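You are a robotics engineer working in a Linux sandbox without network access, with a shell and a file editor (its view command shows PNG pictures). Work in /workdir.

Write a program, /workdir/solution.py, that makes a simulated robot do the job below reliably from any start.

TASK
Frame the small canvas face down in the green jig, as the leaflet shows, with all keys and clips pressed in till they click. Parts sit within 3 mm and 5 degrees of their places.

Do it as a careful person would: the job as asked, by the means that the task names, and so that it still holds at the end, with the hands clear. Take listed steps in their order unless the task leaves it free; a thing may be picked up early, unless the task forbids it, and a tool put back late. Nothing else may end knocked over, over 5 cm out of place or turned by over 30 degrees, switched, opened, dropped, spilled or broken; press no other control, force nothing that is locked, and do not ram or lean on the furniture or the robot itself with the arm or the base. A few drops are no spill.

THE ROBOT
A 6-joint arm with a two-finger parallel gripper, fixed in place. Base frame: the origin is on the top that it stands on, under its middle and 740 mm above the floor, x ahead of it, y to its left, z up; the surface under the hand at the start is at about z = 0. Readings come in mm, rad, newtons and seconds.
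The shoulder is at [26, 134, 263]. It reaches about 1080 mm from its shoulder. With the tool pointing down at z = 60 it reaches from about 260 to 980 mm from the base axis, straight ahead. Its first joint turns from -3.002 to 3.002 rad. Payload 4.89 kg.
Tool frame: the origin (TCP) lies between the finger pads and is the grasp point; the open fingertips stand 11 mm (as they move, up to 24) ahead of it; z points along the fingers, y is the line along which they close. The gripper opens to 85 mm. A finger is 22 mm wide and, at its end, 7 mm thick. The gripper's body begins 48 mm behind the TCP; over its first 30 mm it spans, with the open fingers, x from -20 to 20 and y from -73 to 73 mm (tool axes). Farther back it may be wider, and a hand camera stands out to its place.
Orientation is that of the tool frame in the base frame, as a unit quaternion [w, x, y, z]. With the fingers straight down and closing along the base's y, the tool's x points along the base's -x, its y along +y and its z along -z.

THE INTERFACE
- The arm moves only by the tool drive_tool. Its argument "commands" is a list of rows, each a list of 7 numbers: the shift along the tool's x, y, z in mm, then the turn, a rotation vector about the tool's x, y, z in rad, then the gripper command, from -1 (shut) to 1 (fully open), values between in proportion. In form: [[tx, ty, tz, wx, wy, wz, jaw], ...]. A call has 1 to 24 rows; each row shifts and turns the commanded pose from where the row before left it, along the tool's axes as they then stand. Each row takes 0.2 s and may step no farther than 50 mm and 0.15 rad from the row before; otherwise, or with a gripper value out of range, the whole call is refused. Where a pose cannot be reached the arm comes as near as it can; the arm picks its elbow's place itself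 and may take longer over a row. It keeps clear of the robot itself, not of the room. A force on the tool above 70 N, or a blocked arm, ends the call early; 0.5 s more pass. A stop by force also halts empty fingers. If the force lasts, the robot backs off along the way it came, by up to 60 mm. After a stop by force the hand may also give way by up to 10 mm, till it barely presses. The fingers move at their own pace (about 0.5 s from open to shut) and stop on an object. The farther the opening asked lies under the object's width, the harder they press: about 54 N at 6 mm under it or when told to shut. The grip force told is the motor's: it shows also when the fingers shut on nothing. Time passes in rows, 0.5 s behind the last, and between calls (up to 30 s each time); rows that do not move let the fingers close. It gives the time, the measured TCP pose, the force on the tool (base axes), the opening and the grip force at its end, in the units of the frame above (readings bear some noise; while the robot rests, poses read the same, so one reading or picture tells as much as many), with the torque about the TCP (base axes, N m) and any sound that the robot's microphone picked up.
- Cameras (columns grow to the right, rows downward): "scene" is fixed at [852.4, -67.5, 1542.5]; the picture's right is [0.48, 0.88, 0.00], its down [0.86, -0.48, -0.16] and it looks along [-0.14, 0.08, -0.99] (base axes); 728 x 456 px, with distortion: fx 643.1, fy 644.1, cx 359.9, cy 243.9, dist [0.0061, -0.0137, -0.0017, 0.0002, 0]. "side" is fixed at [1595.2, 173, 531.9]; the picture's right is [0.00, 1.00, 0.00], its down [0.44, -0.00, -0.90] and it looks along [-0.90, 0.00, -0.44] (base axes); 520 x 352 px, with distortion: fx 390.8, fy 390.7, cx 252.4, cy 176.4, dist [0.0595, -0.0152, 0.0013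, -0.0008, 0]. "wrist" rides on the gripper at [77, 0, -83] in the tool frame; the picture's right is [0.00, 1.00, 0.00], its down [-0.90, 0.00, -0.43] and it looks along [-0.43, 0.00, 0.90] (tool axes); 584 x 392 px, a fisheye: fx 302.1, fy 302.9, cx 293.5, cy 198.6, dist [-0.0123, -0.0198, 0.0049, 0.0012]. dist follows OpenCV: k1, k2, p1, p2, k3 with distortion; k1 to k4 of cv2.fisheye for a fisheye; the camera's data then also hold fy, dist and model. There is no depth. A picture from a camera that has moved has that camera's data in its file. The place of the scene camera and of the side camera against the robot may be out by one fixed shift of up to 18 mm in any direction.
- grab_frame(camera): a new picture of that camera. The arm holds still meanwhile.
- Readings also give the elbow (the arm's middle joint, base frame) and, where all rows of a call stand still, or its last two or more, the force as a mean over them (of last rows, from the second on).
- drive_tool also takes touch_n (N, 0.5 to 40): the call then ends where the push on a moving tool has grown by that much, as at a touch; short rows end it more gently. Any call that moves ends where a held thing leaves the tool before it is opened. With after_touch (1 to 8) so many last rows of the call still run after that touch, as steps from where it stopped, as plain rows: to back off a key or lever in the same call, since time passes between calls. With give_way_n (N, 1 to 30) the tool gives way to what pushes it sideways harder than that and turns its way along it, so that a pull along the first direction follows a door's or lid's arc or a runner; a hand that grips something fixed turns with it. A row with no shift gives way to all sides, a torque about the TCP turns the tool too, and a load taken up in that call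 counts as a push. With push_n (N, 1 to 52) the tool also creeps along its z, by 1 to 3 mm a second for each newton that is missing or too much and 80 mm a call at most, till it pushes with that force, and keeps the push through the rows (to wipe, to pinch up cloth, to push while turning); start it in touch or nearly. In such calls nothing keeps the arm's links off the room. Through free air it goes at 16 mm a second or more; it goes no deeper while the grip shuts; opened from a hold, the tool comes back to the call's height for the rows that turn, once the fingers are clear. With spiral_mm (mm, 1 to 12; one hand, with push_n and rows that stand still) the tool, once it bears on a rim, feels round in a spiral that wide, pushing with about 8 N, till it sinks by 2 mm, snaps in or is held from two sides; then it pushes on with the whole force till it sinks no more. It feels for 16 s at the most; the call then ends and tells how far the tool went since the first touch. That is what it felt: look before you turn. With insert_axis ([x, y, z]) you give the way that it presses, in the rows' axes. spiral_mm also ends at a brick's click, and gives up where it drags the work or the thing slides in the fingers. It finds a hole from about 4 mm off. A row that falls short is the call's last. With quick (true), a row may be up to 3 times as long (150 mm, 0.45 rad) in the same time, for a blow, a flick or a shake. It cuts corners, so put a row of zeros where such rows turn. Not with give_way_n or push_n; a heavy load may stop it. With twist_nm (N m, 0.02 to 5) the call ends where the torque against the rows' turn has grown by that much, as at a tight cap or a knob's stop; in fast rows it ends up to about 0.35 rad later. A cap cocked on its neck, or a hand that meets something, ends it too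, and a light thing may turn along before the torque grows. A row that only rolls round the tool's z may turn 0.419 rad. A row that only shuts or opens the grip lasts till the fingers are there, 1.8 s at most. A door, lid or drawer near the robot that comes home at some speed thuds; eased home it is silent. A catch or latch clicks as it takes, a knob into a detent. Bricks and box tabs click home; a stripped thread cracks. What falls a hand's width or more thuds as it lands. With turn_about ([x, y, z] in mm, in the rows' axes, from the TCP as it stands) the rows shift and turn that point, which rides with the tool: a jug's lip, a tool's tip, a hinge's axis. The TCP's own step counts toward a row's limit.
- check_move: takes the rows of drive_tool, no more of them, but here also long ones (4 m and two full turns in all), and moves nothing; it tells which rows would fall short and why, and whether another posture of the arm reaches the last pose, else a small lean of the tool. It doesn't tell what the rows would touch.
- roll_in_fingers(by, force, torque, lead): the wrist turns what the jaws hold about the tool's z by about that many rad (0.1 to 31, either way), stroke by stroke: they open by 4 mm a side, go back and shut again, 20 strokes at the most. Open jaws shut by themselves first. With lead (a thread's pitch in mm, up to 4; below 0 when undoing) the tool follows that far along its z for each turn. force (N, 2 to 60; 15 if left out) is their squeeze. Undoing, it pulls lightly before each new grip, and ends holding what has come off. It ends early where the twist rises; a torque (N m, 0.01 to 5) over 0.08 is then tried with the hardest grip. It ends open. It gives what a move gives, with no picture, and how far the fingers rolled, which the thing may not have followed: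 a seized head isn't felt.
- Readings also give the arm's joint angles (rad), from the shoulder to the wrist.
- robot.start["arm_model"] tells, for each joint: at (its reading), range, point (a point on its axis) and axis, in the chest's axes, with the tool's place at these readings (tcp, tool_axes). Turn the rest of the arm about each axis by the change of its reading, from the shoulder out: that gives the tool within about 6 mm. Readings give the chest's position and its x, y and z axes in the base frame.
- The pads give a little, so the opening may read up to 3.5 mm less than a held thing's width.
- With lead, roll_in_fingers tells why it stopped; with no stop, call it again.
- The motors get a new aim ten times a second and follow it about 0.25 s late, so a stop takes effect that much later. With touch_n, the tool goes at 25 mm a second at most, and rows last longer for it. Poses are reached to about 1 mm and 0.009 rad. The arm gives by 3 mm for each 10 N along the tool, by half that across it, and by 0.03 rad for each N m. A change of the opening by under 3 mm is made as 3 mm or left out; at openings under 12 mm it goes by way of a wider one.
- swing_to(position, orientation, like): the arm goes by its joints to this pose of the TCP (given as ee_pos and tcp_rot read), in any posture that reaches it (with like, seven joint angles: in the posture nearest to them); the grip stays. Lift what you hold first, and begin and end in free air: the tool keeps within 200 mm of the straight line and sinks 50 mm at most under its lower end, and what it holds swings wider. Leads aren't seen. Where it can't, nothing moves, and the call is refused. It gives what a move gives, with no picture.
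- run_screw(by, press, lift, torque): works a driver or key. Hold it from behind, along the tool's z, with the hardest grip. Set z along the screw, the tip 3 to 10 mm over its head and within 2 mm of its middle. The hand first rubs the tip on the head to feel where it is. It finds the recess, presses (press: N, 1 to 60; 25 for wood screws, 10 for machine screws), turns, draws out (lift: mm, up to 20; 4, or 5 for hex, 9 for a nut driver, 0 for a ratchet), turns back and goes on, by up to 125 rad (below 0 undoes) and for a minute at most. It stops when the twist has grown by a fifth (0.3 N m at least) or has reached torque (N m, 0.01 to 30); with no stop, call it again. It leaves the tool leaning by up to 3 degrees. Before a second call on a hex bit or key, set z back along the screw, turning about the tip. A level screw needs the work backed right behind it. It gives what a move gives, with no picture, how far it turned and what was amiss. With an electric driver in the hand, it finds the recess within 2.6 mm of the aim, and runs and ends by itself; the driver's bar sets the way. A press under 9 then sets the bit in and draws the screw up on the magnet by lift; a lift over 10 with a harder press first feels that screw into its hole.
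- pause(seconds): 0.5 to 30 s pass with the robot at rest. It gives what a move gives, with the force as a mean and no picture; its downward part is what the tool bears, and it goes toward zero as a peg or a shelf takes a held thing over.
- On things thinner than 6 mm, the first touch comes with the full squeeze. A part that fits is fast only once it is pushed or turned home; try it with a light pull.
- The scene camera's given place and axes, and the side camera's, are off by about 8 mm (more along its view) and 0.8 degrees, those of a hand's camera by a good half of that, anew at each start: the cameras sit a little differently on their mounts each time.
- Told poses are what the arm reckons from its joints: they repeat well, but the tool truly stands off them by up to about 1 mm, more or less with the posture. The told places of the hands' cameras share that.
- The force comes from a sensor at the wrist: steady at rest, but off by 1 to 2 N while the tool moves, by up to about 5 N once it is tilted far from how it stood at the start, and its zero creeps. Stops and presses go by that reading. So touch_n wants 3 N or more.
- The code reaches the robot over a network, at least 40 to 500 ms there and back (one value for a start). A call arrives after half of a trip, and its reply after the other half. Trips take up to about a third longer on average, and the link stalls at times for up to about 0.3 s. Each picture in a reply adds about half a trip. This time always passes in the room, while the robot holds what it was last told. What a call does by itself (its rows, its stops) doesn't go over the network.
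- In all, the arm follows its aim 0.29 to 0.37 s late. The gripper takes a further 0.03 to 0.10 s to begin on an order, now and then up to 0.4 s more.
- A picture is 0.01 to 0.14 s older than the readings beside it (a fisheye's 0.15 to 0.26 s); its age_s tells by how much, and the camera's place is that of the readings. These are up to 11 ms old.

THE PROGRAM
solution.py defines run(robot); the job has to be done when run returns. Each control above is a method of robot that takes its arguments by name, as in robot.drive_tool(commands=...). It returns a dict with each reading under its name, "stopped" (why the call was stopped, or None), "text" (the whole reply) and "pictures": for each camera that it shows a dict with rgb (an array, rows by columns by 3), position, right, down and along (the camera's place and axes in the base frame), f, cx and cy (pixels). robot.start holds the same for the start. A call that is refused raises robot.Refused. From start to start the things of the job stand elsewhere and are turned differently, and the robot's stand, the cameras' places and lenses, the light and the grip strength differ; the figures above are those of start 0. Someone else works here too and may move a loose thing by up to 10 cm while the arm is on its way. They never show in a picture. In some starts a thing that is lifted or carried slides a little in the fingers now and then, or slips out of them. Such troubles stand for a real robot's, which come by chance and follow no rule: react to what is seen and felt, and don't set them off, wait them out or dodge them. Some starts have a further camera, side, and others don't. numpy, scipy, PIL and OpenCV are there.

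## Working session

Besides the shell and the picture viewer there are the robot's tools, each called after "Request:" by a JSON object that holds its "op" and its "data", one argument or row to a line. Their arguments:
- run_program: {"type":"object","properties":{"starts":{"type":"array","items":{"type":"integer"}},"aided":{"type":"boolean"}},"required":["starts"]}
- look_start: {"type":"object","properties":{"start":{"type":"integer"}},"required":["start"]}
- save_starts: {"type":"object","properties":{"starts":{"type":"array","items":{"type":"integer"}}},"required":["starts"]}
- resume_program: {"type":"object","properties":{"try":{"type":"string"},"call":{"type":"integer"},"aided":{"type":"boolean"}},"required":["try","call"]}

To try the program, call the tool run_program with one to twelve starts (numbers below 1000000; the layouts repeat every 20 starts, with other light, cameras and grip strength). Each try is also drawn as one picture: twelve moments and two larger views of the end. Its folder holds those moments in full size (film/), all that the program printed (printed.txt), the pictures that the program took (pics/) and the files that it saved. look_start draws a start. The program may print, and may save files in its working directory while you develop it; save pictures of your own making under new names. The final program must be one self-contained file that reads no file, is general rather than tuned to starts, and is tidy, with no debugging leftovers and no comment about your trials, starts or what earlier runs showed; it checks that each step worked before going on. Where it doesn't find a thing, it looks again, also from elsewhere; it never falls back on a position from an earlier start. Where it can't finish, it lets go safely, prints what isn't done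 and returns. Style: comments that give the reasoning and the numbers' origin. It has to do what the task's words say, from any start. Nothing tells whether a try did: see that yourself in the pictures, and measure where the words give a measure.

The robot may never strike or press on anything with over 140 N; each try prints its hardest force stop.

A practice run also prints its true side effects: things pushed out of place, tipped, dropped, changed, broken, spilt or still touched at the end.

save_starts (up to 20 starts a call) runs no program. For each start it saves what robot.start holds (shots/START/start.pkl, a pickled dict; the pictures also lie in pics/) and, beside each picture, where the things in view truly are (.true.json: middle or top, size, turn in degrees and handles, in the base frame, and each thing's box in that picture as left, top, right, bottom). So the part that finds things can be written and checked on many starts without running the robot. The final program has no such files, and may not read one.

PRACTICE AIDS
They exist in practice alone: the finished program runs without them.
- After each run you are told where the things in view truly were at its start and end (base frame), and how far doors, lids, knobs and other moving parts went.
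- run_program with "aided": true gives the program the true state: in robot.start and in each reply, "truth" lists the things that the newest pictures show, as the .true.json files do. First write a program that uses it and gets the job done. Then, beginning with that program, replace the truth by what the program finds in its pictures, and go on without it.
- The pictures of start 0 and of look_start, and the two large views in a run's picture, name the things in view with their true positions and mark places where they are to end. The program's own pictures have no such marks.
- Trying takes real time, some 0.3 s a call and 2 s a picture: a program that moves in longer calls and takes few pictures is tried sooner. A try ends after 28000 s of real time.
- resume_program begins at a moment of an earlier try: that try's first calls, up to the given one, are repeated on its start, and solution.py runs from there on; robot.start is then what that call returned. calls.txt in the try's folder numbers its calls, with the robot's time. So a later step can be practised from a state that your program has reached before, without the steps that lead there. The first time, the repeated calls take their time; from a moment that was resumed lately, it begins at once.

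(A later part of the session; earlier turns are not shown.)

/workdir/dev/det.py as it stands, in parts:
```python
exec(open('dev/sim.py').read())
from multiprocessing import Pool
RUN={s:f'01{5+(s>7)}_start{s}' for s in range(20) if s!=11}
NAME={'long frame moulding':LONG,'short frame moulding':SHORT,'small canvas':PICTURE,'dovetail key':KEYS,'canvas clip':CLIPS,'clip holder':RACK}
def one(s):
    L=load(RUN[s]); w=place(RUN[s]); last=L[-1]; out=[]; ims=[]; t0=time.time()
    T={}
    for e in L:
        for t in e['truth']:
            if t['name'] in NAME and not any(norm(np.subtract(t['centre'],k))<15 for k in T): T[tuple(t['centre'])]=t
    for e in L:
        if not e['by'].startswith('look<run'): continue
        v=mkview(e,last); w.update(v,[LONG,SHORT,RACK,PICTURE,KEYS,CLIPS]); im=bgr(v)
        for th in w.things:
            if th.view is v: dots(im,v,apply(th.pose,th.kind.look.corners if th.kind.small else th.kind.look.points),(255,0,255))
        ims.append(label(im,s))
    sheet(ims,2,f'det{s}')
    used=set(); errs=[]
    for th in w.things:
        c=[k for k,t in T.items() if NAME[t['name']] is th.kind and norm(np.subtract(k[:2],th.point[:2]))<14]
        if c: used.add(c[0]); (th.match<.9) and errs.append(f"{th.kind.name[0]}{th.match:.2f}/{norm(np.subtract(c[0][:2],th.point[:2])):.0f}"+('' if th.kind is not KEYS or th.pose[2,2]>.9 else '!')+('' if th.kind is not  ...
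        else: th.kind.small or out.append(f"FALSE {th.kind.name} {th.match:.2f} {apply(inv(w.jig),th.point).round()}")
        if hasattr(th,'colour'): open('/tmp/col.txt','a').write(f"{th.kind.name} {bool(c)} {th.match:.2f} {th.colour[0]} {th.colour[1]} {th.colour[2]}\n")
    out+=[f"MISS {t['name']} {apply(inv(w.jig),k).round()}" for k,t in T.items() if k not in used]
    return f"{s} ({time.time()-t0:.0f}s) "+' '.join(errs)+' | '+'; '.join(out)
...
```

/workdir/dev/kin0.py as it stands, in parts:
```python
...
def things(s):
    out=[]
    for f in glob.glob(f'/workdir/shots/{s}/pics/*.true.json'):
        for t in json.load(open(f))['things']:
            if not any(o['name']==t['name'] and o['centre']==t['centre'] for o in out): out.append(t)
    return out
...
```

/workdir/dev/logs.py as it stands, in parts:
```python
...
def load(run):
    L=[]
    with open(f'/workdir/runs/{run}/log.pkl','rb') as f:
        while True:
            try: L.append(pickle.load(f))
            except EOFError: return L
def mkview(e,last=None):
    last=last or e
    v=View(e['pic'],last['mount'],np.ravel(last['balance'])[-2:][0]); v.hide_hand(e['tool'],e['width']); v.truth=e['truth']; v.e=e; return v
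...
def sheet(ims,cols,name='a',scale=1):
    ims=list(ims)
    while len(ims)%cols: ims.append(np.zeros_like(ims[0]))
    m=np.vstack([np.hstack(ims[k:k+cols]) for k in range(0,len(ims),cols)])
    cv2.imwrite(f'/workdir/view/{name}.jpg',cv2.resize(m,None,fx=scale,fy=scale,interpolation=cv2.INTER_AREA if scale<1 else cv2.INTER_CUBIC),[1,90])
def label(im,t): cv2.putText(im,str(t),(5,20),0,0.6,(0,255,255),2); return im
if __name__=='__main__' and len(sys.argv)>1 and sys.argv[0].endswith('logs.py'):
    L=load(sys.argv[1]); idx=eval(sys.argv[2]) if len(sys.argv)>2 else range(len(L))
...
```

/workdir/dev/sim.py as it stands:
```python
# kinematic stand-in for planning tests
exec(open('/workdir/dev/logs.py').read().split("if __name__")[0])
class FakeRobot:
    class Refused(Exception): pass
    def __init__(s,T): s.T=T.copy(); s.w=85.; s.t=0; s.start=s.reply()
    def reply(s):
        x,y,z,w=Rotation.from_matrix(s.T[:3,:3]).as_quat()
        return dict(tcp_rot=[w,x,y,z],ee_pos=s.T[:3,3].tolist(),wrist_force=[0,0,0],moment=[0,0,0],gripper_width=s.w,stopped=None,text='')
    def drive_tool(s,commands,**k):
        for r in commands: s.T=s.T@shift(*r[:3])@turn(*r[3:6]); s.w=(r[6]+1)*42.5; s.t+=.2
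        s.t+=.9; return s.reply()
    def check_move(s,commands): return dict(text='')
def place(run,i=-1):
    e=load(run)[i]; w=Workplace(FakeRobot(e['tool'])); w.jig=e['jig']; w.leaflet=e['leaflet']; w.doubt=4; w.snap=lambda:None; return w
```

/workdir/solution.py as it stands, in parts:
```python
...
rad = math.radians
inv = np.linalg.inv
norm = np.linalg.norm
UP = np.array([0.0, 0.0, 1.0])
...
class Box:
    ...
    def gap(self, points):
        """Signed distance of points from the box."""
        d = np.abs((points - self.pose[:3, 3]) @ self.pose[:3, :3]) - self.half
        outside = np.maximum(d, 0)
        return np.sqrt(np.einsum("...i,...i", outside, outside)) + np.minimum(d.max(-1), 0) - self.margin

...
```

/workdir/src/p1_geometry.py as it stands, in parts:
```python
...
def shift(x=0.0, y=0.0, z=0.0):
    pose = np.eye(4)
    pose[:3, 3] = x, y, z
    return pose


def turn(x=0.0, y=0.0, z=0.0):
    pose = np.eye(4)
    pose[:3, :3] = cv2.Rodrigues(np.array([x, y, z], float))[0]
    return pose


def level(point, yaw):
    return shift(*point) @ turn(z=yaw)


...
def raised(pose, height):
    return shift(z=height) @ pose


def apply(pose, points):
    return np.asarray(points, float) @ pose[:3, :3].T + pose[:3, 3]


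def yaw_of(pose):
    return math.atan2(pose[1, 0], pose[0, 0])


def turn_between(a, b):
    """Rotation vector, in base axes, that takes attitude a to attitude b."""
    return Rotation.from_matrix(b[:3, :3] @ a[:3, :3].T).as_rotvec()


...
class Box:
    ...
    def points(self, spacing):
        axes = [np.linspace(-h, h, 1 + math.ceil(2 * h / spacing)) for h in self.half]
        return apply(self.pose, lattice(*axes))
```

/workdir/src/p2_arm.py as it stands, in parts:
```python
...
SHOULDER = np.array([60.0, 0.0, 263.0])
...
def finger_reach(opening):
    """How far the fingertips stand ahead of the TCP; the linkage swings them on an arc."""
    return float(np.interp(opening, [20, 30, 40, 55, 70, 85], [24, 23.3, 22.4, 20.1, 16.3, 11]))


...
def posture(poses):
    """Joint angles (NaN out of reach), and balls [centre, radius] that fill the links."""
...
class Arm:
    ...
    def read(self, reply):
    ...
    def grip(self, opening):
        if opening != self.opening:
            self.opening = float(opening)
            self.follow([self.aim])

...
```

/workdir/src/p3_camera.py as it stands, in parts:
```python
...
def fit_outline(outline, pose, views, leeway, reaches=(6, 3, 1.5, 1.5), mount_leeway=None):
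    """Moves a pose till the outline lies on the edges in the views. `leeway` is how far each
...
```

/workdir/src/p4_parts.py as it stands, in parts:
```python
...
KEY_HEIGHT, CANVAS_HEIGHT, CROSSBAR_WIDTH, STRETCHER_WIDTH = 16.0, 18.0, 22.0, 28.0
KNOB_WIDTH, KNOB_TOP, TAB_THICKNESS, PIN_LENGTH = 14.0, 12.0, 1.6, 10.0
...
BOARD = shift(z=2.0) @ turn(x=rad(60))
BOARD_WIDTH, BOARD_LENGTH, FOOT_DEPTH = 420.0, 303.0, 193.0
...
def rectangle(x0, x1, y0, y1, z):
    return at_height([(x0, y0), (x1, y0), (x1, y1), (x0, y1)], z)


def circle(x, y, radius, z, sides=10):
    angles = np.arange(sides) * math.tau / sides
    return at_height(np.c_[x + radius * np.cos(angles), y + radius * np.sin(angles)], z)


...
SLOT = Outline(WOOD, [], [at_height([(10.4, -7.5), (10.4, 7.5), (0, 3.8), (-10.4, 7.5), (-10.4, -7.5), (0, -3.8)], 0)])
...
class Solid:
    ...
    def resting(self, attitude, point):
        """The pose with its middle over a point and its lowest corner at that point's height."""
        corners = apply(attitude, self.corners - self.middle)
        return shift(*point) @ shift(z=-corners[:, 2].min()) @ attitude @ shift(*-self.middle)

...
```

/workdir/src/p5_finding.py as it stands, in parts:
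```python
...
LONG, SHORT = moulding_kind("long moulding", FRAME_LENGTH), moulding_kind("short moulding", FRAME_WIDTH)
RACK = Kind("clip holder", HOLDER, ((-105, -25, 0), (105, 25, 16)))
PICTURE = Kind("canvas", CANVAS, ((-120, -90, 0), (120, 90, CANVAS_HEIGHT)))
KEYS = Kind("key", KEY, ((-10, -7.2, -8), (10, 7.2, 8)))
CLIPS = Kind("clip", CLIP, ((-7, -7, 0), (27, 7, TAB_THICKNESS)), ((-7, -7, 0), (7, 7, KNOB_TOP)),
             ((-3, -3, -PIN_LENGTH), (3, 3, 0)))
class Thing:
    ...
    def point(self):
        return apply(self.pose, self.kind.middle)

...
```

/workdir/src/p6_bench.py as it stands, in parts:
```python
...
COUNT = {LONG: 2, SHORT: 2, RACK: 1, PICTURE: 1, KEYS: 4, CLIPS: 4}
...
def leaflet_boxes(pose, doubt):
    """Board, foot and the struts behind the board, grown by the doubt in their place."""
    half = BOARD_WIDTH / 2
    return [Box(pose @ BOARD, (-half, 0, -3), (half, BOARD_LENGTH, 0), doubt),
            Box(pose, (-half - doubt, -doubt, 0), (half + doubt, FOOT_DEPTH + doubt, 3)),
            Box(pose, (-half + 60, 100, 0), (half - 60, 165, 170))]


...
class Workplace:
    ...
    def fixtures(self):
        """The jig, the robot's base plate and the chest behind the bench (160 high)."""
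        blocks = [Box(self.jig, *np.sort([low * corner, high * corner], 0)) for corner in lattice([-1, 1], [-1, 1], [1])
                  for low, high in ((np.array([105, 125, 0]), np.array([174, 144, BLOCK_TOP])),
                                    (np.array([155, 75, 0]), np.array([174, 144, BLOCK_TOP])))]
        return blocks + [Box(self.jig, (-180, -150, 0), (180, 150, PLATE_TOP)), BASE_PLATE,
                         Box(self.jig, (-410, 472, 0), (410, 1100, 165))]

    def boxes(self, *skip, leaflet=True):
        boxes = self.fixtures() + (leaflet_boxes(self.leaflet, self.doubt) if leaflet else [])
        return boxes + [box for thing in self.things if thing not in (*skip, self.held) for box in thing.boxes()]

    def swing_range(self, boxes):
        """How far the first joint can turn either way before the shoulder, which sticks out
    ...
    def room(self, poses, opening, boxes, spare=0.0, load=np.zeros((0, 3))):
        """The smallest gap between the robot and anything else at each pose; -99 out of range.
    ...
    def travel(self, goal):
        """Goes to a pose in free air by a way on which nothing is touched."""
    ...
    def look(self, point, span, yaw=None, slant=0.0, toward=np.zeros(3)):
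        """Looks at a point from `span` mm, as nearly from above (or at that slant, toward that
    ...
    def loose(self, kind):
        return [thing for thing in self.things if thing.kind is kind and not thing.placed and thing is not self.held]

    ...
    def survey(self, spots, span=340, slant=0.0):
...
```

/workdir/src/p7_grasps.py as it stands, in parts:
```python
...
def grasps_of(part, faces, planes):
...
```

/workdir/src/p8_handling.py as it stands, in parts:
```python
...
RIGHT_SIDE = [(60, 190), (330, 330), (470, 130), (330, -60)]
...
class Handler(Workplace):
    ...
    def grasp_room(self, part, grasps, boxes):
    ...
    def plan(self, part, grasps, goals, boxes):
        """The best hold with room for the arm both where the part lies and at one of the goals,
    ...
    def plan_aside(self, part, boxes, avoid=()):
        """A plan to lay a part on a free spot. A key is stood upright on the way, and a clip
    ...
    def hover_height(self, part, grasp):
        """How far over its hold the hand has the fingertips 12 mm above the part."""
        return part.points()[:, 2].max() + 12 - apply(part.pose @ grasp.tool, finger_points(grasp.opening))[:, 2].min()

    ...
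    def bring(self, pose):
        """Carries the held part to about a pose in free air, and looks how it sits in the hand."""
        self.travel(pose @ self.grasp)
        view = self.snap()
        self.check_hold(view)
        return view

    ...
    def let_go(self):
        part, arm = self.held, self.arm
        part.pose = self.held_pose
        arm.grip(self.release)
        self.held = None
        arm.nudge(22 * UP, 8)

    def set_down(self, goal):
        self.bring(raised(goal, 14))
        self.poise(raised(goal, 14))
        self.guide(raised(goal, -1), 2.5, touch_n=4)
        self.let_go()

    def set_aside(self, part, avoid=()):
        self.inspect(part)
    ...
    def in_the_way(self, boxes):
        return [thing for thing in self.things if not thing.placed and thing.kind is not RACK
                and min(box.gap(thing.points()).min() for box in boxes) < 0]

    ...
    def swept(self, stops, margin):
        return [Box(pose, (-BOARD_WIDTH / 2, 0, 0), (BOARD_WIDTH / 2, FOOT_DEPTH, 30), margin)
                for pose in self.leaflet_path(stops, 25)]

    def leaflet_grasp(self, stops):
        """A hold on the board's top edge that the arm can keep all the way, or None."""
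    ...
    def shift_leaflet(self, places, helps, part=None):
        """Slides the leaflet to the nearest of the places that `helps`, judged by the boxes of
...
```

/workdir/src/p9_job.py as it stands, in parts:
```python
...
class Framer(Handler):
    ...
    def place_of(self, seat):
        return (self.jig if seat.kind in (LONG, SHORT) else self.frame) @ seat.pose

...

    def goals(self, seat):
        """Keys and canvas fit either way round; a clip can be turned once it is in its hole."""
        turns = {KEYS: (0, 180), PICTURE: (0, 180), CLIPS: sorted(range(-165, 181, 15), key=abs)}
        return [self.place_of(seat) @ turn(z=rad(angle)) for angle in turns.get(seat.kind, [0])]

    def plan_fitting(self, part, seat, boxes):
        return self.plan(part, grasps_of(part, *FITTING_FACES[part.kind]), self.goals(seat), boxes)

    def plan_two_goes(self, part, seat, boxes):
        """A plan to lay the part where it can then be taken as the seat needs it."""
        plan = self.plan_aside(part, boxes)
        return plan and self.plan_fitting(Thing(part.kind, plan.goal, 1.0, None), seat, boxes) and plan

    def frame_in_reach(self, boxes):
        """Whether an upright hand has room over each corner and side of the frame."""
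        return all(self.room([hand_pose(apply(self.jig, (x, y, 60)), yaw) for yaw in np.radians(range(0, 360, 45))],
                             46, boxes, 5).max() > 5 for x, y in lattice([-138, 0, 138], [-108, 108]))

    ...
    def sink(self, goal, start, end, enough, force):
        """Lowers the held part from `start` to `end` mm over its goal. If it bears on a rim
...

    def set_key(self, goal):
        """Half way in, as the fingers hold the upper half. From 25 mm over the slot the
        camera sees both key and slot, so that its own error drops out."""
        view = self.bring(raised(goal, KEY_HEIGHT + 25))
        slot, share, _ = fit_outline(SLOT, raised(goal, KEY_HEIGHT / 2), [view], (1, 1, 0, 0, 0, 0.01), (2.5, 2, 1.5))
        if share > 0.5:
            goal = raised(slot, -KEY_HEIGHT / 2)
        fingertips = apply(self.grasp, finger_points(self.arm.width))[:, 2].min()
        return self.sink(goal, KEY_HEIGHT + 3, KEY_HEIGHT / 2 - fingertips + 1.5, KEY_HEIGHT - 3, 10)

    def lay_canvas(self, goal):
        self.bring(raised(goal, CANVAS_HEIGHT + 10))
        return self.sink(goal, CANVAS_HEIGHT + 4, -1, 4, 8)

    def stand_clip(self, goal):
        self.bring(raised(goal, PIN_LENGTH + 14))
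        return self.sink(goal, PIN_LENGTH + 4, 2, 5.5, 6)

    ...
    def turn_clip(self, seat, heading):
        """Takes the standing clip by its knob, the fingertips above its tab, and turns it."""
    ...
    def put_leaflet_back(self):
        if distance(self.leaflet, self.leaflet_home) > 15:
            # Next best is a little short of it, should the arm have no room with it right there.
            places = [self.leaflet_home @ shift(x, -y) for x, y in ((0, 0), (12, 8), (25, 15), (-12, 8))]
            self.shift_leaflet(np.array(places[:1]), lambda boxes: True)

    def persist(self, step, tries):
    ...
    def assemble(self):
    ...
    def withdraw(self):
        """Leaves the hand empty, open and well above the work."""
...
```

```bash
cd /workdir; python3 - <<'EOF'
def sub(path, old, new, count=1):
    s=open(path).read()
    assert old in s, (path, old)
    open(path,'w').write(s.replace(old,new) if count==0 else s.replace(old,new,count))
p8='/workdir/src/p8_handling.py'; p9='/workdir/src/p9_job.py'
sub(p9,'''            # Next best is a little short of it, should the arm have no room with it right there.
            places = [self.leaflet_home @ shift(x, -y) for x, y in ((0, 0), (12, 8), (25, 15), (-12, 8))]
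            self.shift_leaflet(np.array(places[:1]), lambda boxes: True)
''','''            self.shift_leaflet(self.leaflet_home[None], lambda boxes: True)
''')
EOF
cat > dev/cache.py <<'EOF'
# things of each layout: detected small parts (true attitude), large ones from the truth
exec(open('dev/sim.py').read())
from multiprocessing import Pool
RUN={s:f'01{5+(s>7)}_start{s}' for s in range(20) if s!=11}
NAME={'long frame moulding':LONG,'short frame moulding':SHORT,'small canvas':PICTURE,'dovetail key':KEYS,'canvas clip':CLIPS,'clip holder':RACK}
def one(s):
    import json
    L=load(RUN[s]); w=place(RUN[s]); last=L[-1]; T={}
    lists=[e['truth'] for e in L]+[json.load(open(f))['things'] for f in glob.glob(f'shots/{s}/pics/*.true.json')]
    for l in lists:
        for t in l:
            if t['name'] in NAME and not any(norm(np.subtract(t['centre'],k))<15 for k in T): T[tuple(t['centre'])]=t
    for e in L:
        if e['by'].startswith('look<run'): w.update(mkview(e,last),[KEYS,CLIPS])
    out=[]; note=''
    for k,t in T.items():
        kind=NAME[t['name']]
        if kind.small:
            c=[th for th in w.things if th.kind is kind and norm(th.point[:2]-k[:2])<14]
            if c: out.append((kind.name,c[0].pose)); continue
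            note+=' made '+kind.name
            out.append((kind.name,kind.look.resting(turn(z=rad(t['yaw']+45))@kind.look.attitudes[0],np.r_[k[:2],0])))
        else: out.append((kind.name,level([*k[:2],0],rad(t['yaw']))@shift(y=-3.5*(kind in (LONG,SHORT)))))
    print(s,len(out),note)
    return s,dict(things=out,jig=w.jig,leaflet=w.leaflet,tool=[e for e in L if e['by'].startswith('look<calib')][-1]['tool'])
cv2.setNumThreads(1)
with Pool(2) as p: pickle.dump(dict(p.map(one,list(RUN))),open('dev/layouts.pkl','wb'))
EOF
cat > dev/plan.py <<'EOF'
# the whole job with made-up senses: tests planning and travel only
exec(open('dev/sim.py').read())
from multiprocessing import Pool
import traceback, io, contextlib
LAY=pickle.load(open('dev/layouts.pkl','rb')); KIND={k.name:k for k in COUNT}
class Dry(Framer):
    def set_up(s): s.leaflet_home=s.leaflet; s.survey(RIGHT_SIDE)
    def snap(s): return object()
    def update(s,view,kinds=None,focus=None):
        if focus: focus.view=view
    def check_hold(s,v): pass
    def take(s,part,grasp):
        s.arm.grip(grasp.opening); s.travel(raised(part.pose@grasp.tool,s.hover_height(part,grasp))); s.close_on(part,grasp)
        z=s.arm.pose[2,2]; print(f" [{part.kind.name[:2]} {grasp.worth:.2f} {math.degrees(math.acos(min(1,-z))):.0f}",end='')
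    def close_on(s,part,grasp):
        s.robot.stop=grasp.width
        try: super().close_on(part,grasp)
        finally: s.robot.stop=0
    def set_down(s,goal): print(' aside',apply(inv(s.jig),s.held.pose[:3,3])[:2].round(),apply(inv(s.jig),goal[:3,3])[:2].round(),end=''); super().set_down(goal)
    def set_key(s,goal): s.bring(raised(goal,41)); return s.sink(goal,19,10,13,10)
    def check_frame(s,seat=None): s.arm.grip(85); s.look(apply(s.jig,(0,0,36)),310); s.frame=s.jig
    def check_canvas(s,seat): s.arm.grip(85); s.look(apply(s.jig,(0,0,36)),300)
    def press(s,top): super().press(top); return True,0
    def press_clip(s,seat):
        place=s.place_of(seat); s.look(place[:3,3],150); h=yaw_of(seat.part.pose)
        if norm(turn_between(level(UP,h),place))>.05: print(' turn',end=''); s.turn_clip(seat,h); s.look(place[:3,3],150)
        seat.part.pose=place; s.press(place[:3,3]+12*UP)
    def locate_leaflet(s):
        s.arm.grip(85); s.look(apply(s.leaflet@BOARD,(60,130,0)),330,slant=.7,toward=s.leaflet[:3,1])
    def slide_leaflet(s,stops):
        print(' LEAF',[(apply(inv(s.jig),p[:3,3])[:2].round().tolist(),round(math.degrees(yaw_of(inv(s.jig)@p)))) for p in [s.leaflet]+stops],end='')
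        s.robot.leaf=True
        try: super().slide_leaflet(stops)
        finally: s.robot.leaf=False
class R2(FakeRobot):
    stop=0; leaf=False; calls=0
    def drive_tool(s,commands,**k):
        for r in commands:
            if norm(r[:3])>50 or norm(r[3:6])>.15: raise s.Refused(str(r))
        super().drive_tool(commands); s.w=max(s.w,s.stop or 3*s.leaf); s.calls+=1
        h=getattr(s,'f',None)
        if h and h.held and s.w<h.release-.1: s.w=s.hw
        else: s.hw=s.w
        return s.reply()
def one(n):
    l=LAY[n]; r=R2(l['tool']); f=Dry(r); r.f=f; f.jig=l['jig']; f.leaflet=l['leaflet']; f.doubt=4
    f.things=[Thing(KIND[k],p,.95,None) for k,p in l['things']]
    out=io.StringIO(); t=time.time()
    with contextlib.redirect_stdout(out):
        try: f.assemble(); f.withdraw()
        except Failed as e: print('FAILED',e)
        except Exception: print(traceback.format_exc()[-900:])
    return f"== {n} cpu {time.time()-t:.0f} robot {r.t:.0f} calls {r.calls}:"+out.getvalue()
if __name__=='__main__':
    cv2.setNumThreads(1)
    with Pool(2) as p:
        for x in p.imap(one,eval(sys.argv[1]) if len(sys.argv)>1 else list(LAY)): print(x[:1500],flush=True)
EOF
export OMP_NUM_THREADS=1 OPENBLAS_NUM_THREADS=1; python3 dev/cache.py && timeout 400 python3 dev/plan.py [1,5]
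```

```text
3 14 
4 14 
5 14 
9 14 
10 14 
12 14  made clip
16 14 
17 14 
18 14  made key
0 14 
1 14 
2 14 
6 14 
7 14 
8 14 
13 14 
14 14 
15 14 
19 14 
== 1 cpu 0 robot 18 calls 7:   self.fill(seat)
    ~~~~~~~~~^^^^^^
  File "/workdir/src/p9_job.py", line 278, in fill
    goal = self.fetch(seat)
  File "/workdir/src/p9_job.py", line 93, in fetch
    part = strays[0] if strays else max(self.loose(seat.kind), key=promise)
                                    ~~~^^^^^^^^^^^^^^^^^^^^^^^^^^^^^^^^^^^^
  File "/workdir/src/p9_job.py", line 83, in promise
    plan = self.plan_fitting(part, seat, self.boxes(part))
  File "/workdir/src/p9_job.py", line 50, in plan_fitting
    return self.plan(part, grasps_of(part, *FITTING_FACES[part.kind]), self.goals(seat), boxes)
                           ~~~~~~~~~^^^^^^^^^^^^^^^^^^^^^^^^^^^^^^^^^
  File "/workdir/src/p7_grasps.py", line 87, in grasps_of
    clearances = [0.9] + [6.0] * (np.abs(up).max() < 0.98)
                         ~~~~~~^~~~~~~~~~~~~~~~~~~~~~~~~~~
TypeError: can't multiply sequence by non-int of type 'numpy.bool'


== 5 cpu 0 robot 18 calls 7:   self.fill(seat)
    ~~~~~~~~~^^^^^^
  File "/workdir/src/p9_job.py", line 278, in fill
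    goal = self.fetch(seat)
  File "/workdir/src/p9_job.py", line 93, in fetch
    part = strays[0] if strays else max(self.loose(seat.kind), key=promise)
                                    ~~~^^^^^^^^^^^^^^^^^^^^^^^^^^^^^^^^^^^^
  File "/workdir/src/p9_job.py", line 83, in promise
    plan = self.plan_fitting(part, seat, self.boxes(part))
  File "/workdir/src/p9_job.py", line 50, in plan_fitting
    return self.plan(part, grasps_of(part, *FITTING_FACES[part.kind]), self.goals(seat), boxes)
                           ~~~~~~~~~^^^^^^^^^^^^^^^^^^^^^^^^^^^^^^^^^
  File "/workdir/src/p7_grasps.py", line 87, in grasps_of
    clearances = [0.9] + [6.0] * (np.abs(up).max() < 0.98)
                         ~~~~~~^~~~~~~~~~~~~~~~~~~~~~~~~~~
TypeError: can't multiply sequence by non-int of type 'numpy.bool'
```

```bash
cd /workdir; sed -i 's/clearances = \[0.9\] + \[6.0\] \* (np.abs(up).max() < 0.98)/clearances = [0.9, 6.0] if np.abs(up).max() < 0.98 else [0.9]/' src/p7_grasps.py; export OMP_NUM_THREADS=1 OPENBLAS_NUM_THREADS=1; timeout 400 python3 dev/plan.py [1,5]
```

```text
== 1 cpu 59 robot 699 calls 258: [lo 0.92 0 [lo 0.74 0 [sh 0.92 0 [sh 0.92 0trying again: a key cannot be taken where it lies
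trying again: a key cannot be taken where it lies
trying again: a key cannot be taken where it lies
trying again: a key cannot be taken where it lies
trying again: a key cannot be taken where it lies
trying again: a key cannot be taken where it lies
trying again: a key cannot be taken where it lies
trying again: a key cannot be taken where it lies
trying again: a key cannot be taken where it lies
trying again: a key cannot be taken where it lies
FAILED a key cannot be taken where it lies

== 5 cpu 45 robot 698 calls 258: [lo 0.92 0 [lo 0.92 0 [sh 0.92 0 [sh 0.64 15trying again: a key cannot be taken where it lies
trying again: a key cannot be taken where it lies
trying again: a key cannot be taken where it lies
trying again: a key cannot be taken where it lies
trying again: a key cannot be taken where it lies
trying again: a key cannot be taken where it lies
trying again: a key cannot be taken where it lies
trying again: a key cannot be taken where it lies
trying again: a key cannot be taken where it lies
trying again: a key cannot be taken where it lies
FAILED a key cannot be taken where it lies
```

```bash
cd /workdir; cat > /tmp/sub.py <<'EOF'
def sub(path, old, new, count=1):
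    import glob
    path=glob.glob(f'/workdir/src/{path}_*.py')[0] if len(path)<=3 else path
    s=open(path).read()
    assert old in s, (path, old)
    open(path,'w').write(s.replace(old,new) if count==0 else s.replace(old,new,count))
def between(path, a, b, new):
    import glob
    path=glob.glob(f'/workdir/src/{path}_*.py')[0] if len(path)<=3 else path
    s=open(path).read(); i=s.index(a); j=s.index(b,i+1) if b else len(s)
    open(path,'w').write(s[:i]+new+s[j:])
EOF
python3 - <<'EOF'
exec(open('/tmp/sub.py').read())
between('p9','    def goals(self, seat):','    def plan_fitting','''    def goals(self, seat):
        """Where a part may be let go. Keys and canvas fit either way round, and a clip can be
        turned once it is in its hole. A key is held by its upper half, so it goes half in."""
        turns = {KEYS: (0, 180), PICTURE: (0, 180), CLIPS: sorted(range(-165, 181, 15), key=abs)}
        place = raised(self.place_of(seat), {KEYS: KEY_HEIGHT / 2 + 1, CLIPS: 1.5}.get(seat.kind, 0))
        return [place @ turn(z=rad(angle)) for angle in turns.get(seat.kind, [0])]

''')
between('p9','    def set_key(self, goal):','    def lay_canvas','''    def set_key(self, goal):
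        """With the key 25 mm over the slot the camera sees both, so that its own error drops out."""
        view = self.bring(raised(goal, KEY_HEIGHT / 2 + 24))
        slot, share, _ = fit_outline(SLOT, raised(goal, -1), [view], (1, 1, 0, 0, 0, 0.01), (2.5, 2, 1.5))
        return self.sink(raised(slot, 1) if share > 0.5 else goal, KEY_HEIGHT / 2 + 3, 0.5, 4, 10)

''')
sub('p9','''        self.bring(raised(goal, PIN_LENGTH + 14))
        return self.sink(goal, PIN_LENGTH + 4, 2, 5.5, 6)''','''        self.bring(raised(goal, PIN_LENGTH + 12))
        return self.sink(goal, PIN_LENGTH + 2.5, 0.5, 4, 6)''')
sub('p9','''            self.let_go()
        finish(seat)''','''            self.let_go()
            seat.part.pose = goal if seat.kind is CLIPS else self.place_of(seat)
        finish(seat)''')
sub('/workdir/dev/plan.py','s.bring(raised(goal,41)); return s.sink(goal,19,10,13,10)','s.bring(raised(goal,32)); return s.sink(goal,11,.5,4,10)')
EOF
export OMP_NUM_THREADS=1 OPENBLAS_NUM_THREADS=1; timeout 500 python3 dev/plan.py [1,5]
```

```text
== 1 cpu 151 robot 460 calls 182: [lo 0.92 0 [lo 0.74 0 [sh 0.92 0 [sh 0.92 0 [ke 0.65 0 [ke 0.65 0 [ke 0.65 0trying again: there is no better place for the leaflet
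trying again: there is no better place for the leaflet
trying again: there is no better place for the leaflet
trying again: there is no better place for the leaflet
trying again: there is no better place for the leaflet
trying again: there is no better place for the leaflet
trying again: there is no better place for the leaflet
trying again: there is no better place for the leaflet
trying again: there is no better place for the leaflet
trying again: there is no better place for the leaflet
FAILED there is no better place for the leaflet

== 5 cpu 98 robot 565 calls 273: [lo 0.92 0 [lo 0.92 0 [sh 0.92 0 [sh 0.64 15 [ke 0.65 0 [ke 0.65 0 [ke 0.65 0 [ke 0.34 15 [ca 0.66 0 [cl 0.47 15 turn [cl 0.91 0 aside [230. 242.] [260. 251.] [cl 0.47 15 turntrying again: there is no better place for the leaflet
trying again: there is no better place for the leaflet
trying again: there is no better place for the leaflet
trying again: there is no better place for the leaflet
trying again: there is no better place for the leaflet
trying again: there is no better place for the leaflet
trying again: there is no better place for the leaflet
trying again: there is no better place for the leaflet
trying again: there is no better place for the leaflet
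trying again: there is no better place for the leaflet
FAILED there is no better place for the leaflet
```

```bash
cd /workdir; cat > dev/leafdbg.py <<'EOF'
exec(open('dev/plan.py').read().split("if __name__")[0])
def mk(n):
    l=LAY[n]; r=R2(l['tool']); f=Dry(r); r.f=f; f.jig=l['jig']; f.leaflet=l['leaflet']; f.doubt=4; f.frame=f.jig
    f.things=[Thing(KIND[k],p,.95,None) for k,p in l['things']]; return f
def chart(f,name=None):
    im=np.full((460,640,3),255,np.uint8); J=inv(f.jig)
    def px(P): P=apply(J,P); return np.c_[320+P[:,0]/2,340-P[:,1]/2].round().astype(np.int32)
    for b in f.boxes(): cv2.polylines(im,[cv2.convexHull(px(b.points(999)))],True,(0,0,0) if b.extent.max()>25 else (0,0,255),1)
    c=px(SHOULDER[None])[0]
    for r in (221,920): cv2.circle(im,tuple(map(int,c)),r//2,(255,0,0),1)
    cv2.polylines(im,[px(apply(f.jig,rectangle(-600,600,-225,475,0)))],True,(0,128,0),1)
    return im[20:]
if __name__=='__main__':
    ims=[label(chart(mk(n)),n) for n in eval(sys.argv[1])]; sheet(ims,3,scale=.8)
EOF
python3 dev/leafdbg.py "[0,1,2,3,4,5,6,7,8,9,10,12]"
```

```text
(no output)
```

View /workdir/view/a.jpg

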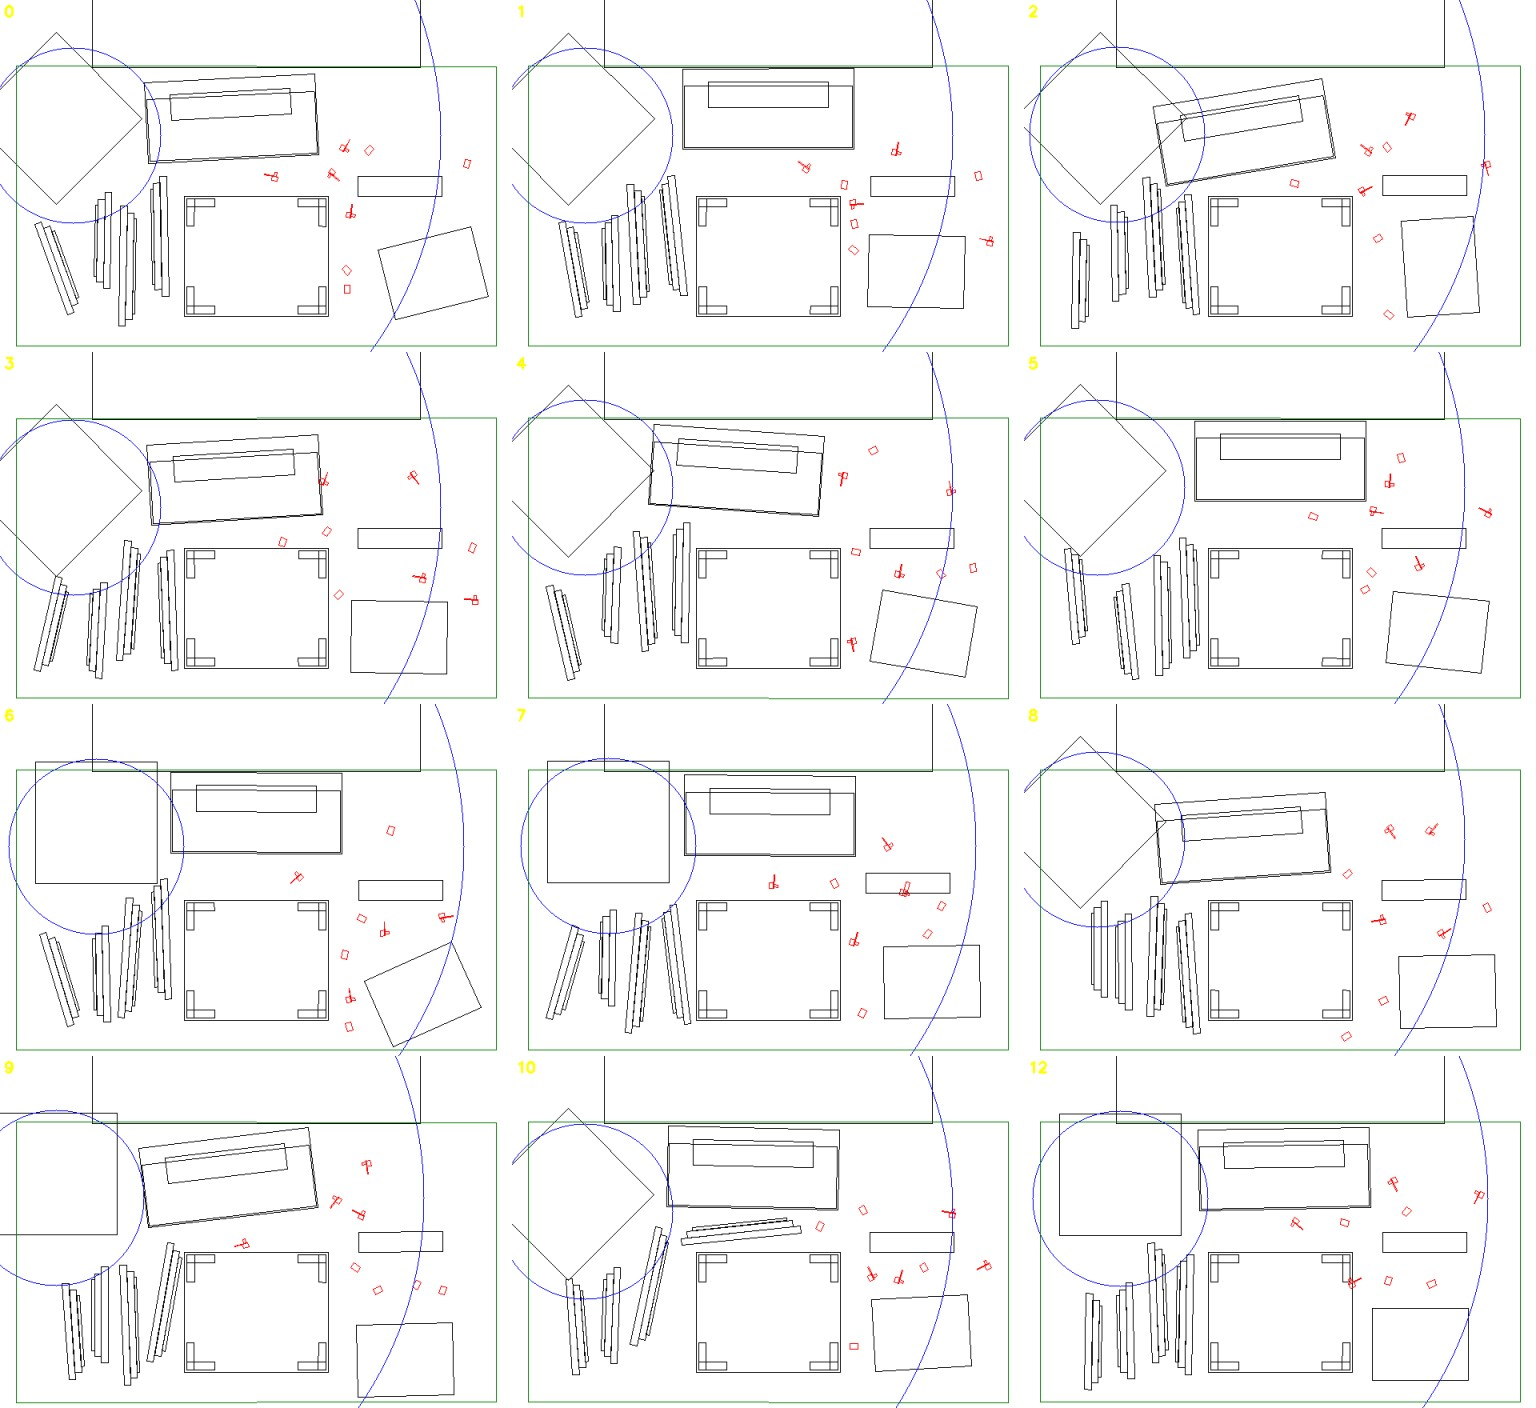

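```bash
cd /workdir; cat > /tmp/d.py <<'EOF'
exec(open('dev/leafdbg.py').read().rsplit("if __name__",1)[0])
import cProfile,pstats
for n,kind,at in ((1,KEYS,(524,200)),(5,CLIPS,(520,240))):
    f=mk(n); f.things=[t for t in f.things if t.kind.small or t.kind is RACK or (t.kind is PICTURE and kind is KEYS)]
    part=min(f.loose(kind),key=lambda t:norm(apply(inv(f.jig),t.point)[:2]-at)); seat=[s for s in f.seats if s.kind is kind][0]
    print(n,apply(inv(f.jig),part.point), apply(inv(f.jig),f.leaflet[:3,3]))
    G=grasps_of(part,ANY_FACES[kind],[]); print(len(G))
    for y in range(275,160,-15):
        s=''
        for x in range(-80,261,30):
            L=f.jig@shift(x,y); b=f.boxes(part,leaflet=False)+leaflet_boxes(L,8)
            fixed=f.fixtures()+[box for t in f.things if t.kind is RACK for box in t.boxes()]
            o=np.vstack([bb.points(30) for bb in leaflet_boxes(L,0)])
            s+=' %4.0f%s%s'%(f.grasp_room(part,G,b).max(),'#' if min(box.gap(o).min() for box in fixed)<4 else ' ','r' if not f.frame_in_reach(b) else ' ')
        print(y,s)
pr=cProfile.Profile(); pr.enable(); b=f.boxes(part,leaflet=False); print(bool(f.plan_fitting(part,seat,b)),bool(f.plan_two_goes(part,seat,b))); pr.disable(); pstats.Stats(pr).sort_stats('cumtime').print_stats(14)
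EOF
export OMP_NUM_THREADS=1 OPENBLAS_NUM_THREADS=1; python3 /tmp/d.py | cut -c1-150
```

```text
1 [524.6  201.01   8.  ] [  0.16 271.66   0.  ]
72
275   -45 r  -32#r  -19#    -8      4     16#    25#    33     38#    42     42     42  
260   -55 r  -42 r  -30    -18     -6      6     18     26     33     38     42     34  
245   -59 r  -50 r  -39    -27    -15     -2      9     21     28     34     38     22  
230   -55 r  -51 r  -43    -33    -22    -11      1     13     24     31     31     12  
215   -48 r  -46 r  -42    -35    -27    -17     -6      5     17     25     25      3  
200   -40 r  -39 r  -36    -32    -27    -20#   -11#    -0#    10#    18#    17#    -2# 
185   -30 r  -30 r  -29    -26    -23    -18#   -12#    -4#     5#    14#    12#   -11# 
170   -20 r  -20 r  -20    -19    -17    -13#    -9#    -3#     4#    10#     9#   -13# 
5 [512.35 242.81   7.  ] [  0.13 271.85   0.  ]
22
275   -99 r  -37 r  -27    -18     -9#    -3#    -6     -0      3#    -7#    -8#    -8# 
260   -48 r  -39 r  -30    -21    -12    -15    -14     -7     -5    -20    -21    -21  
245   -44 r  -37 r  -29    -21    -12    -25    -18    -11     -9    -32    -34    -34  
230   -36 r  -31 r  -25    -18    -11    -26    -19    -13    -10    -31    -31    -31  
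215   -26 r  -23 r  -18    -13    -12    -23    -18    -15    -15    -38    -41    -41  
200   -14 r  -12 r   -9     -5    -13    -17#   -15#   -26#   -26#   -31#   -31#   -33# 
185    -1 r   -1 r    1      4    -11     -9#   -19#   -39#   -39#   -39#   -39#   -41# 
170    11 r   11 r   13     11     -1      0#   -24#   -50#   -52#   -52#   -52#   -52# 
False True
         43100 function calls in 0.135 seconds

   Ordered by: cumulative time
   List reduced from 165 to 14 due to restriction <14>

   ncalls  tottime  percall  cumtime  percall filename:lineno(function)
        1    0.000    0.000    0.126    0.126 /workdir/src/p9_job.py:54(plan_two_goes)
        1    0.000    0.000    0.094    0.094 /workdir/src/p8_handling.py:72(plan_aside)
       21    0.003    0.000    0.086    0.004 /workdir/src/p6_bench.py:62(room)
        1    0.003    0.003    0.067    0.067 /workdir/src/p8_handling.py:49(free_spots)
       15    0.012    0.001    0.049    0.003 /workdir/src/p6_bench.py:18(smallest_gap)
        3    0.000    0.000    0.047    0.016 /workdir/src/p8_handling.py:29(plan)
        2    0.000    0.000    0.040    0.020 /workdir/src/p9_job.py:51(plan_fitting)
      262    0.014    0.000    0.036    0.000 /workdir/src/p1_geometry.py:87(gap)
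       46    0.010    0.000    0.026    0.001 /workdir/src/p2_arm.py:27(posture)
     2025    0.024    0.000    0.024    0.000 {method 'reduce' of 'numpy.ufunc' objects}
        3    0.000    0.000    0.019    0.006 /workdir/src/p7_grasps.py:84(grasps_of)
       41    0.010    0.000    0.019    0.000 /workdir/src/p7_grasps.py:53(pinches)
      342    0.000    0.000    0.019    0.000 {method 'max' of 'numpy.ndarray' objects}
```

```bash
cd /workdir; cat > /tmp/d.py <<'EOF'
exec(open('dev/leafdbg.py').read().rsplit("if __name__",1)[0])
for n in (1,5,2):
    f=mk(n); print(n,posture(f.arm.aim[None])[0], f.swing_range(f.boxes()))
    for x,y in ((0,0),(60,0),(0,-90)):
        L=f.leaflet@shift(x,y); b=f.boxes(leaflet=False)+leaflet_boxes(L,0)
        tools = np.array([BOARD @ shift(x, BOARD_LENGTH - 24 + finger_reach(3), -1.5) @ turn(x=math.pi / 2) @ turn(z=flip) for x in (80, 30, 130, -20, 180) for flip in (0, math.pi)])
        print(f.room(L@tools,40,b),f.room(L@tools@shift(z=-50),40,b),posture(L@tools)[0][:2].ravel())
    fixed=f.fixtures()
    o=np.vstack([bb.points(30) for bb in f.swept([f.leaflet@shift(60,-5)],7)])
    print([round(box.gap(o).min()) for box in fixed])
EOF
export OMP_NUM_THREADS=1 OPENBLAS_NUM_THREADS=1; python3 /tmp/d.py | cut -c1-250
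```

```text
1 [[-0.25  0.08  2.2   2.44  1.3   2.13]] (np.float64(-3.0), np.float64(3.0))
[-99.   18.5 -99.   18.5 -99.   18.5 -99.   18.5 -99.   18.5] [-99.    37.58  37.58  37.58 -99.    37.58  37.58  37.58 -99.    37.58] [ 0.98  0.31  1.75  1.95  2.08 -2.92  0.98  0.31  1.75  1.95  2.08  0.23]
[-99.   18.5 -99.   18.5 -99.   18.5 -99.   18.5 -99.   18.5] [-99.    37.58 -99.    37.58 -99.    37.58  37.58  37.58 -99.    37.58] [ 0.96  0.43  1.58  1.91  2.09 -2.94  0.96  0.43  1.58  1.91  2.09  0.2 ]
[-99.   18.5 -99.   18.5 -99.   18.5 -99.   18.5 -99.   18.5] [-99.    37.58 -99.    37.58 -99.    37.58 -99.    37.58 -99.    37.58] [ 0.82  0.25  1.85  2.08  2.09 -3.1   0.82  0.25  1.85  2.08  2.09  0.04]
[391, 341, 122, 122, 392, 342, 123, 123, 116, 108, 9]
5 [[-0.25  0.08  2.2   2.43  1.3   2.12]] (np.float64(-3.0), np.float64(3.0))
[-99.   18.5 -99.   18.5 -99.   18.5 -99.   18.5 -99.   18.5] [-99.    37.58  37.58  37.58 -99.    37.58  37.58  37.58 -99.    37.58] [ 0.98  0.31  1.75  1.95  2.08 -2.92  0.98  0.31  1.75  1.95  2.08  0.23]
[-99.   18.5 -99.   18.5 -99.   18.5 -99.   18.5 -99.   18.5] [-99.    37.58 -99.    37.58 -99.    37.58  37.58  37.58 -99.    37.58] [ 0.96  0.43  1.58  1.91  2.09 -2.94  0.96  0.43  1.58  1.91  2.09  0.2 ]
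[-99.   18.5 -99.   18.5 -99.   18.5 -99.   18.5 -99.   18.5] [-99.    37.58 -99.    37.58 -99.    37.58 -99.    37.58 -99.    37.58] [ 0.82  0.25  1.85  2.08  2.09 -3.1   0.82  0.25  1.85  2.08  2.09  0.04]
[392, 342, 123, 123, 392, 342, 123, 123, 117, 108, 9]
2 [[ 0.41  0.25  2.4   2.97  2.24 -2.06]] (np.float64(0.168113693344624), np.float64(3.0))
[-99.   18.5 -99.  -99.  -99.   18.5 -99.  -99.  -99.   18.5] [-99.    37.58 -99.   -99.   -99.    37.58 -99.   -99.   -99.    37.58] [ 0.94 -0.09  2.23  2.15  2.09  3.13  0.94 -0.09  2.23  2.15  2.09 -0.01]
[-99.   18.5 -99.   18.5 -99.   18.5 -99.   18.5 -99.   18.5] [-99.    37.58 -99.    37.58 -99.    37.58 -99.   -99.   -99.    37.58] [ 0.94  0.06  2.09  2.15  2.09  3.13  0.94  0.06  2.09  2.15  2.09 -0.01]
[-99.   18.5 -99.  -99.  -99.   18.5 -99.  -99.  -99.   18.5] [-99.    37.58 -99.   -99.   -99.    37.58 -99.   -99.   -99.    37.58] [ 0.71 -0.11  2.3   2.32  2.08  2.86  0.71 -0.11  2.3   2.32  2.08 -0.28]
[313, 264, 49, 49, 360, 319, 95, 103, 42, 50, 27]
```

```bash
cd /workdir; cat > /tmp/d.py <<'EOF'
exec(open('dev/leafdbg.py').read().rsplit("if __name__",1)[0])
for n,kind,at in ((1,KEYS,(524,200)),(5,CLIPS,(520,240))):
    f=mk(n); f.things=[t for t in f.things if t.kind.small or t.kind is RACK or (t.kind is PICTURE and kind is KEYS)]
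    part=min(f.loose(kind),key=lambda t:norm(apply(inv(f.jig),t.point)[:2]-at)); seat=[s for s in f.seats if s.kind is kind][3]
    for x,y in ((70,270),(100,270),(130,270),(160,270),(-20,170),(10,170),(10,185)):
        L=f.jig@shift(x,y); b=f.boxes(part,leaflet=False)+leaflet_boxes(L,8)
        p=f.plan_aside(part,b)
        o=np.vstack([bb.points(30) for bb in f.swept([L],7)]); fixed=f.fixtures()+[box for t in f.things if t.kind is RACK for box in t.boxes()]
        print(x,y,bool(f.plan_fitting(part,seat,b)),p and apply(inv(f.jig),p.goal[:3,3]),bool(f.plan_two_goes(part,seat,b)),f.frame_in_reach(b),f.leaflet_grasp([L]) is not None,min(box.gap(o).min() for box in fixed),len(f.in_the_way(f.swept([L],7))))
EOF
export OMP_NUM_THREADS=1 OPENBLAS_NUM_THREADS=1; python3 /tmp/d.py | cut -c1-250
```

```text
70 270 False [330. 100.   8.] True True True 7.593402206765802 0
100 270 False [330. 100.   8.] True True True 7.41760504580418 1
130 270 False [330. 100.   8.] True True True 7.241814013943042 1
160 270 False [330. 100.   8.] True True True 7.191589130758757 1
-20 170 False None False True True 20.0 2
10 170 False None False True True 19.99999999999997 2
10 185 False None False True True 28.667605045804066 2
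70 270 False None False True True 7.703629221236724 1
100 270 False None False True True 7.5415840131858545 2
130 270 False None False True True 7.379539058344903 2
160 270 False None False True True 7.333240546328227 2
-20 170 False [367.77 256.37   7.  ] False True True 20.0 1
10 170 False [363.54 259.4    7.  ] False True True 19.999999999999915 2
10 185 False [367.77 256.37   7.  ] False True True 28.791584013185798 2
```

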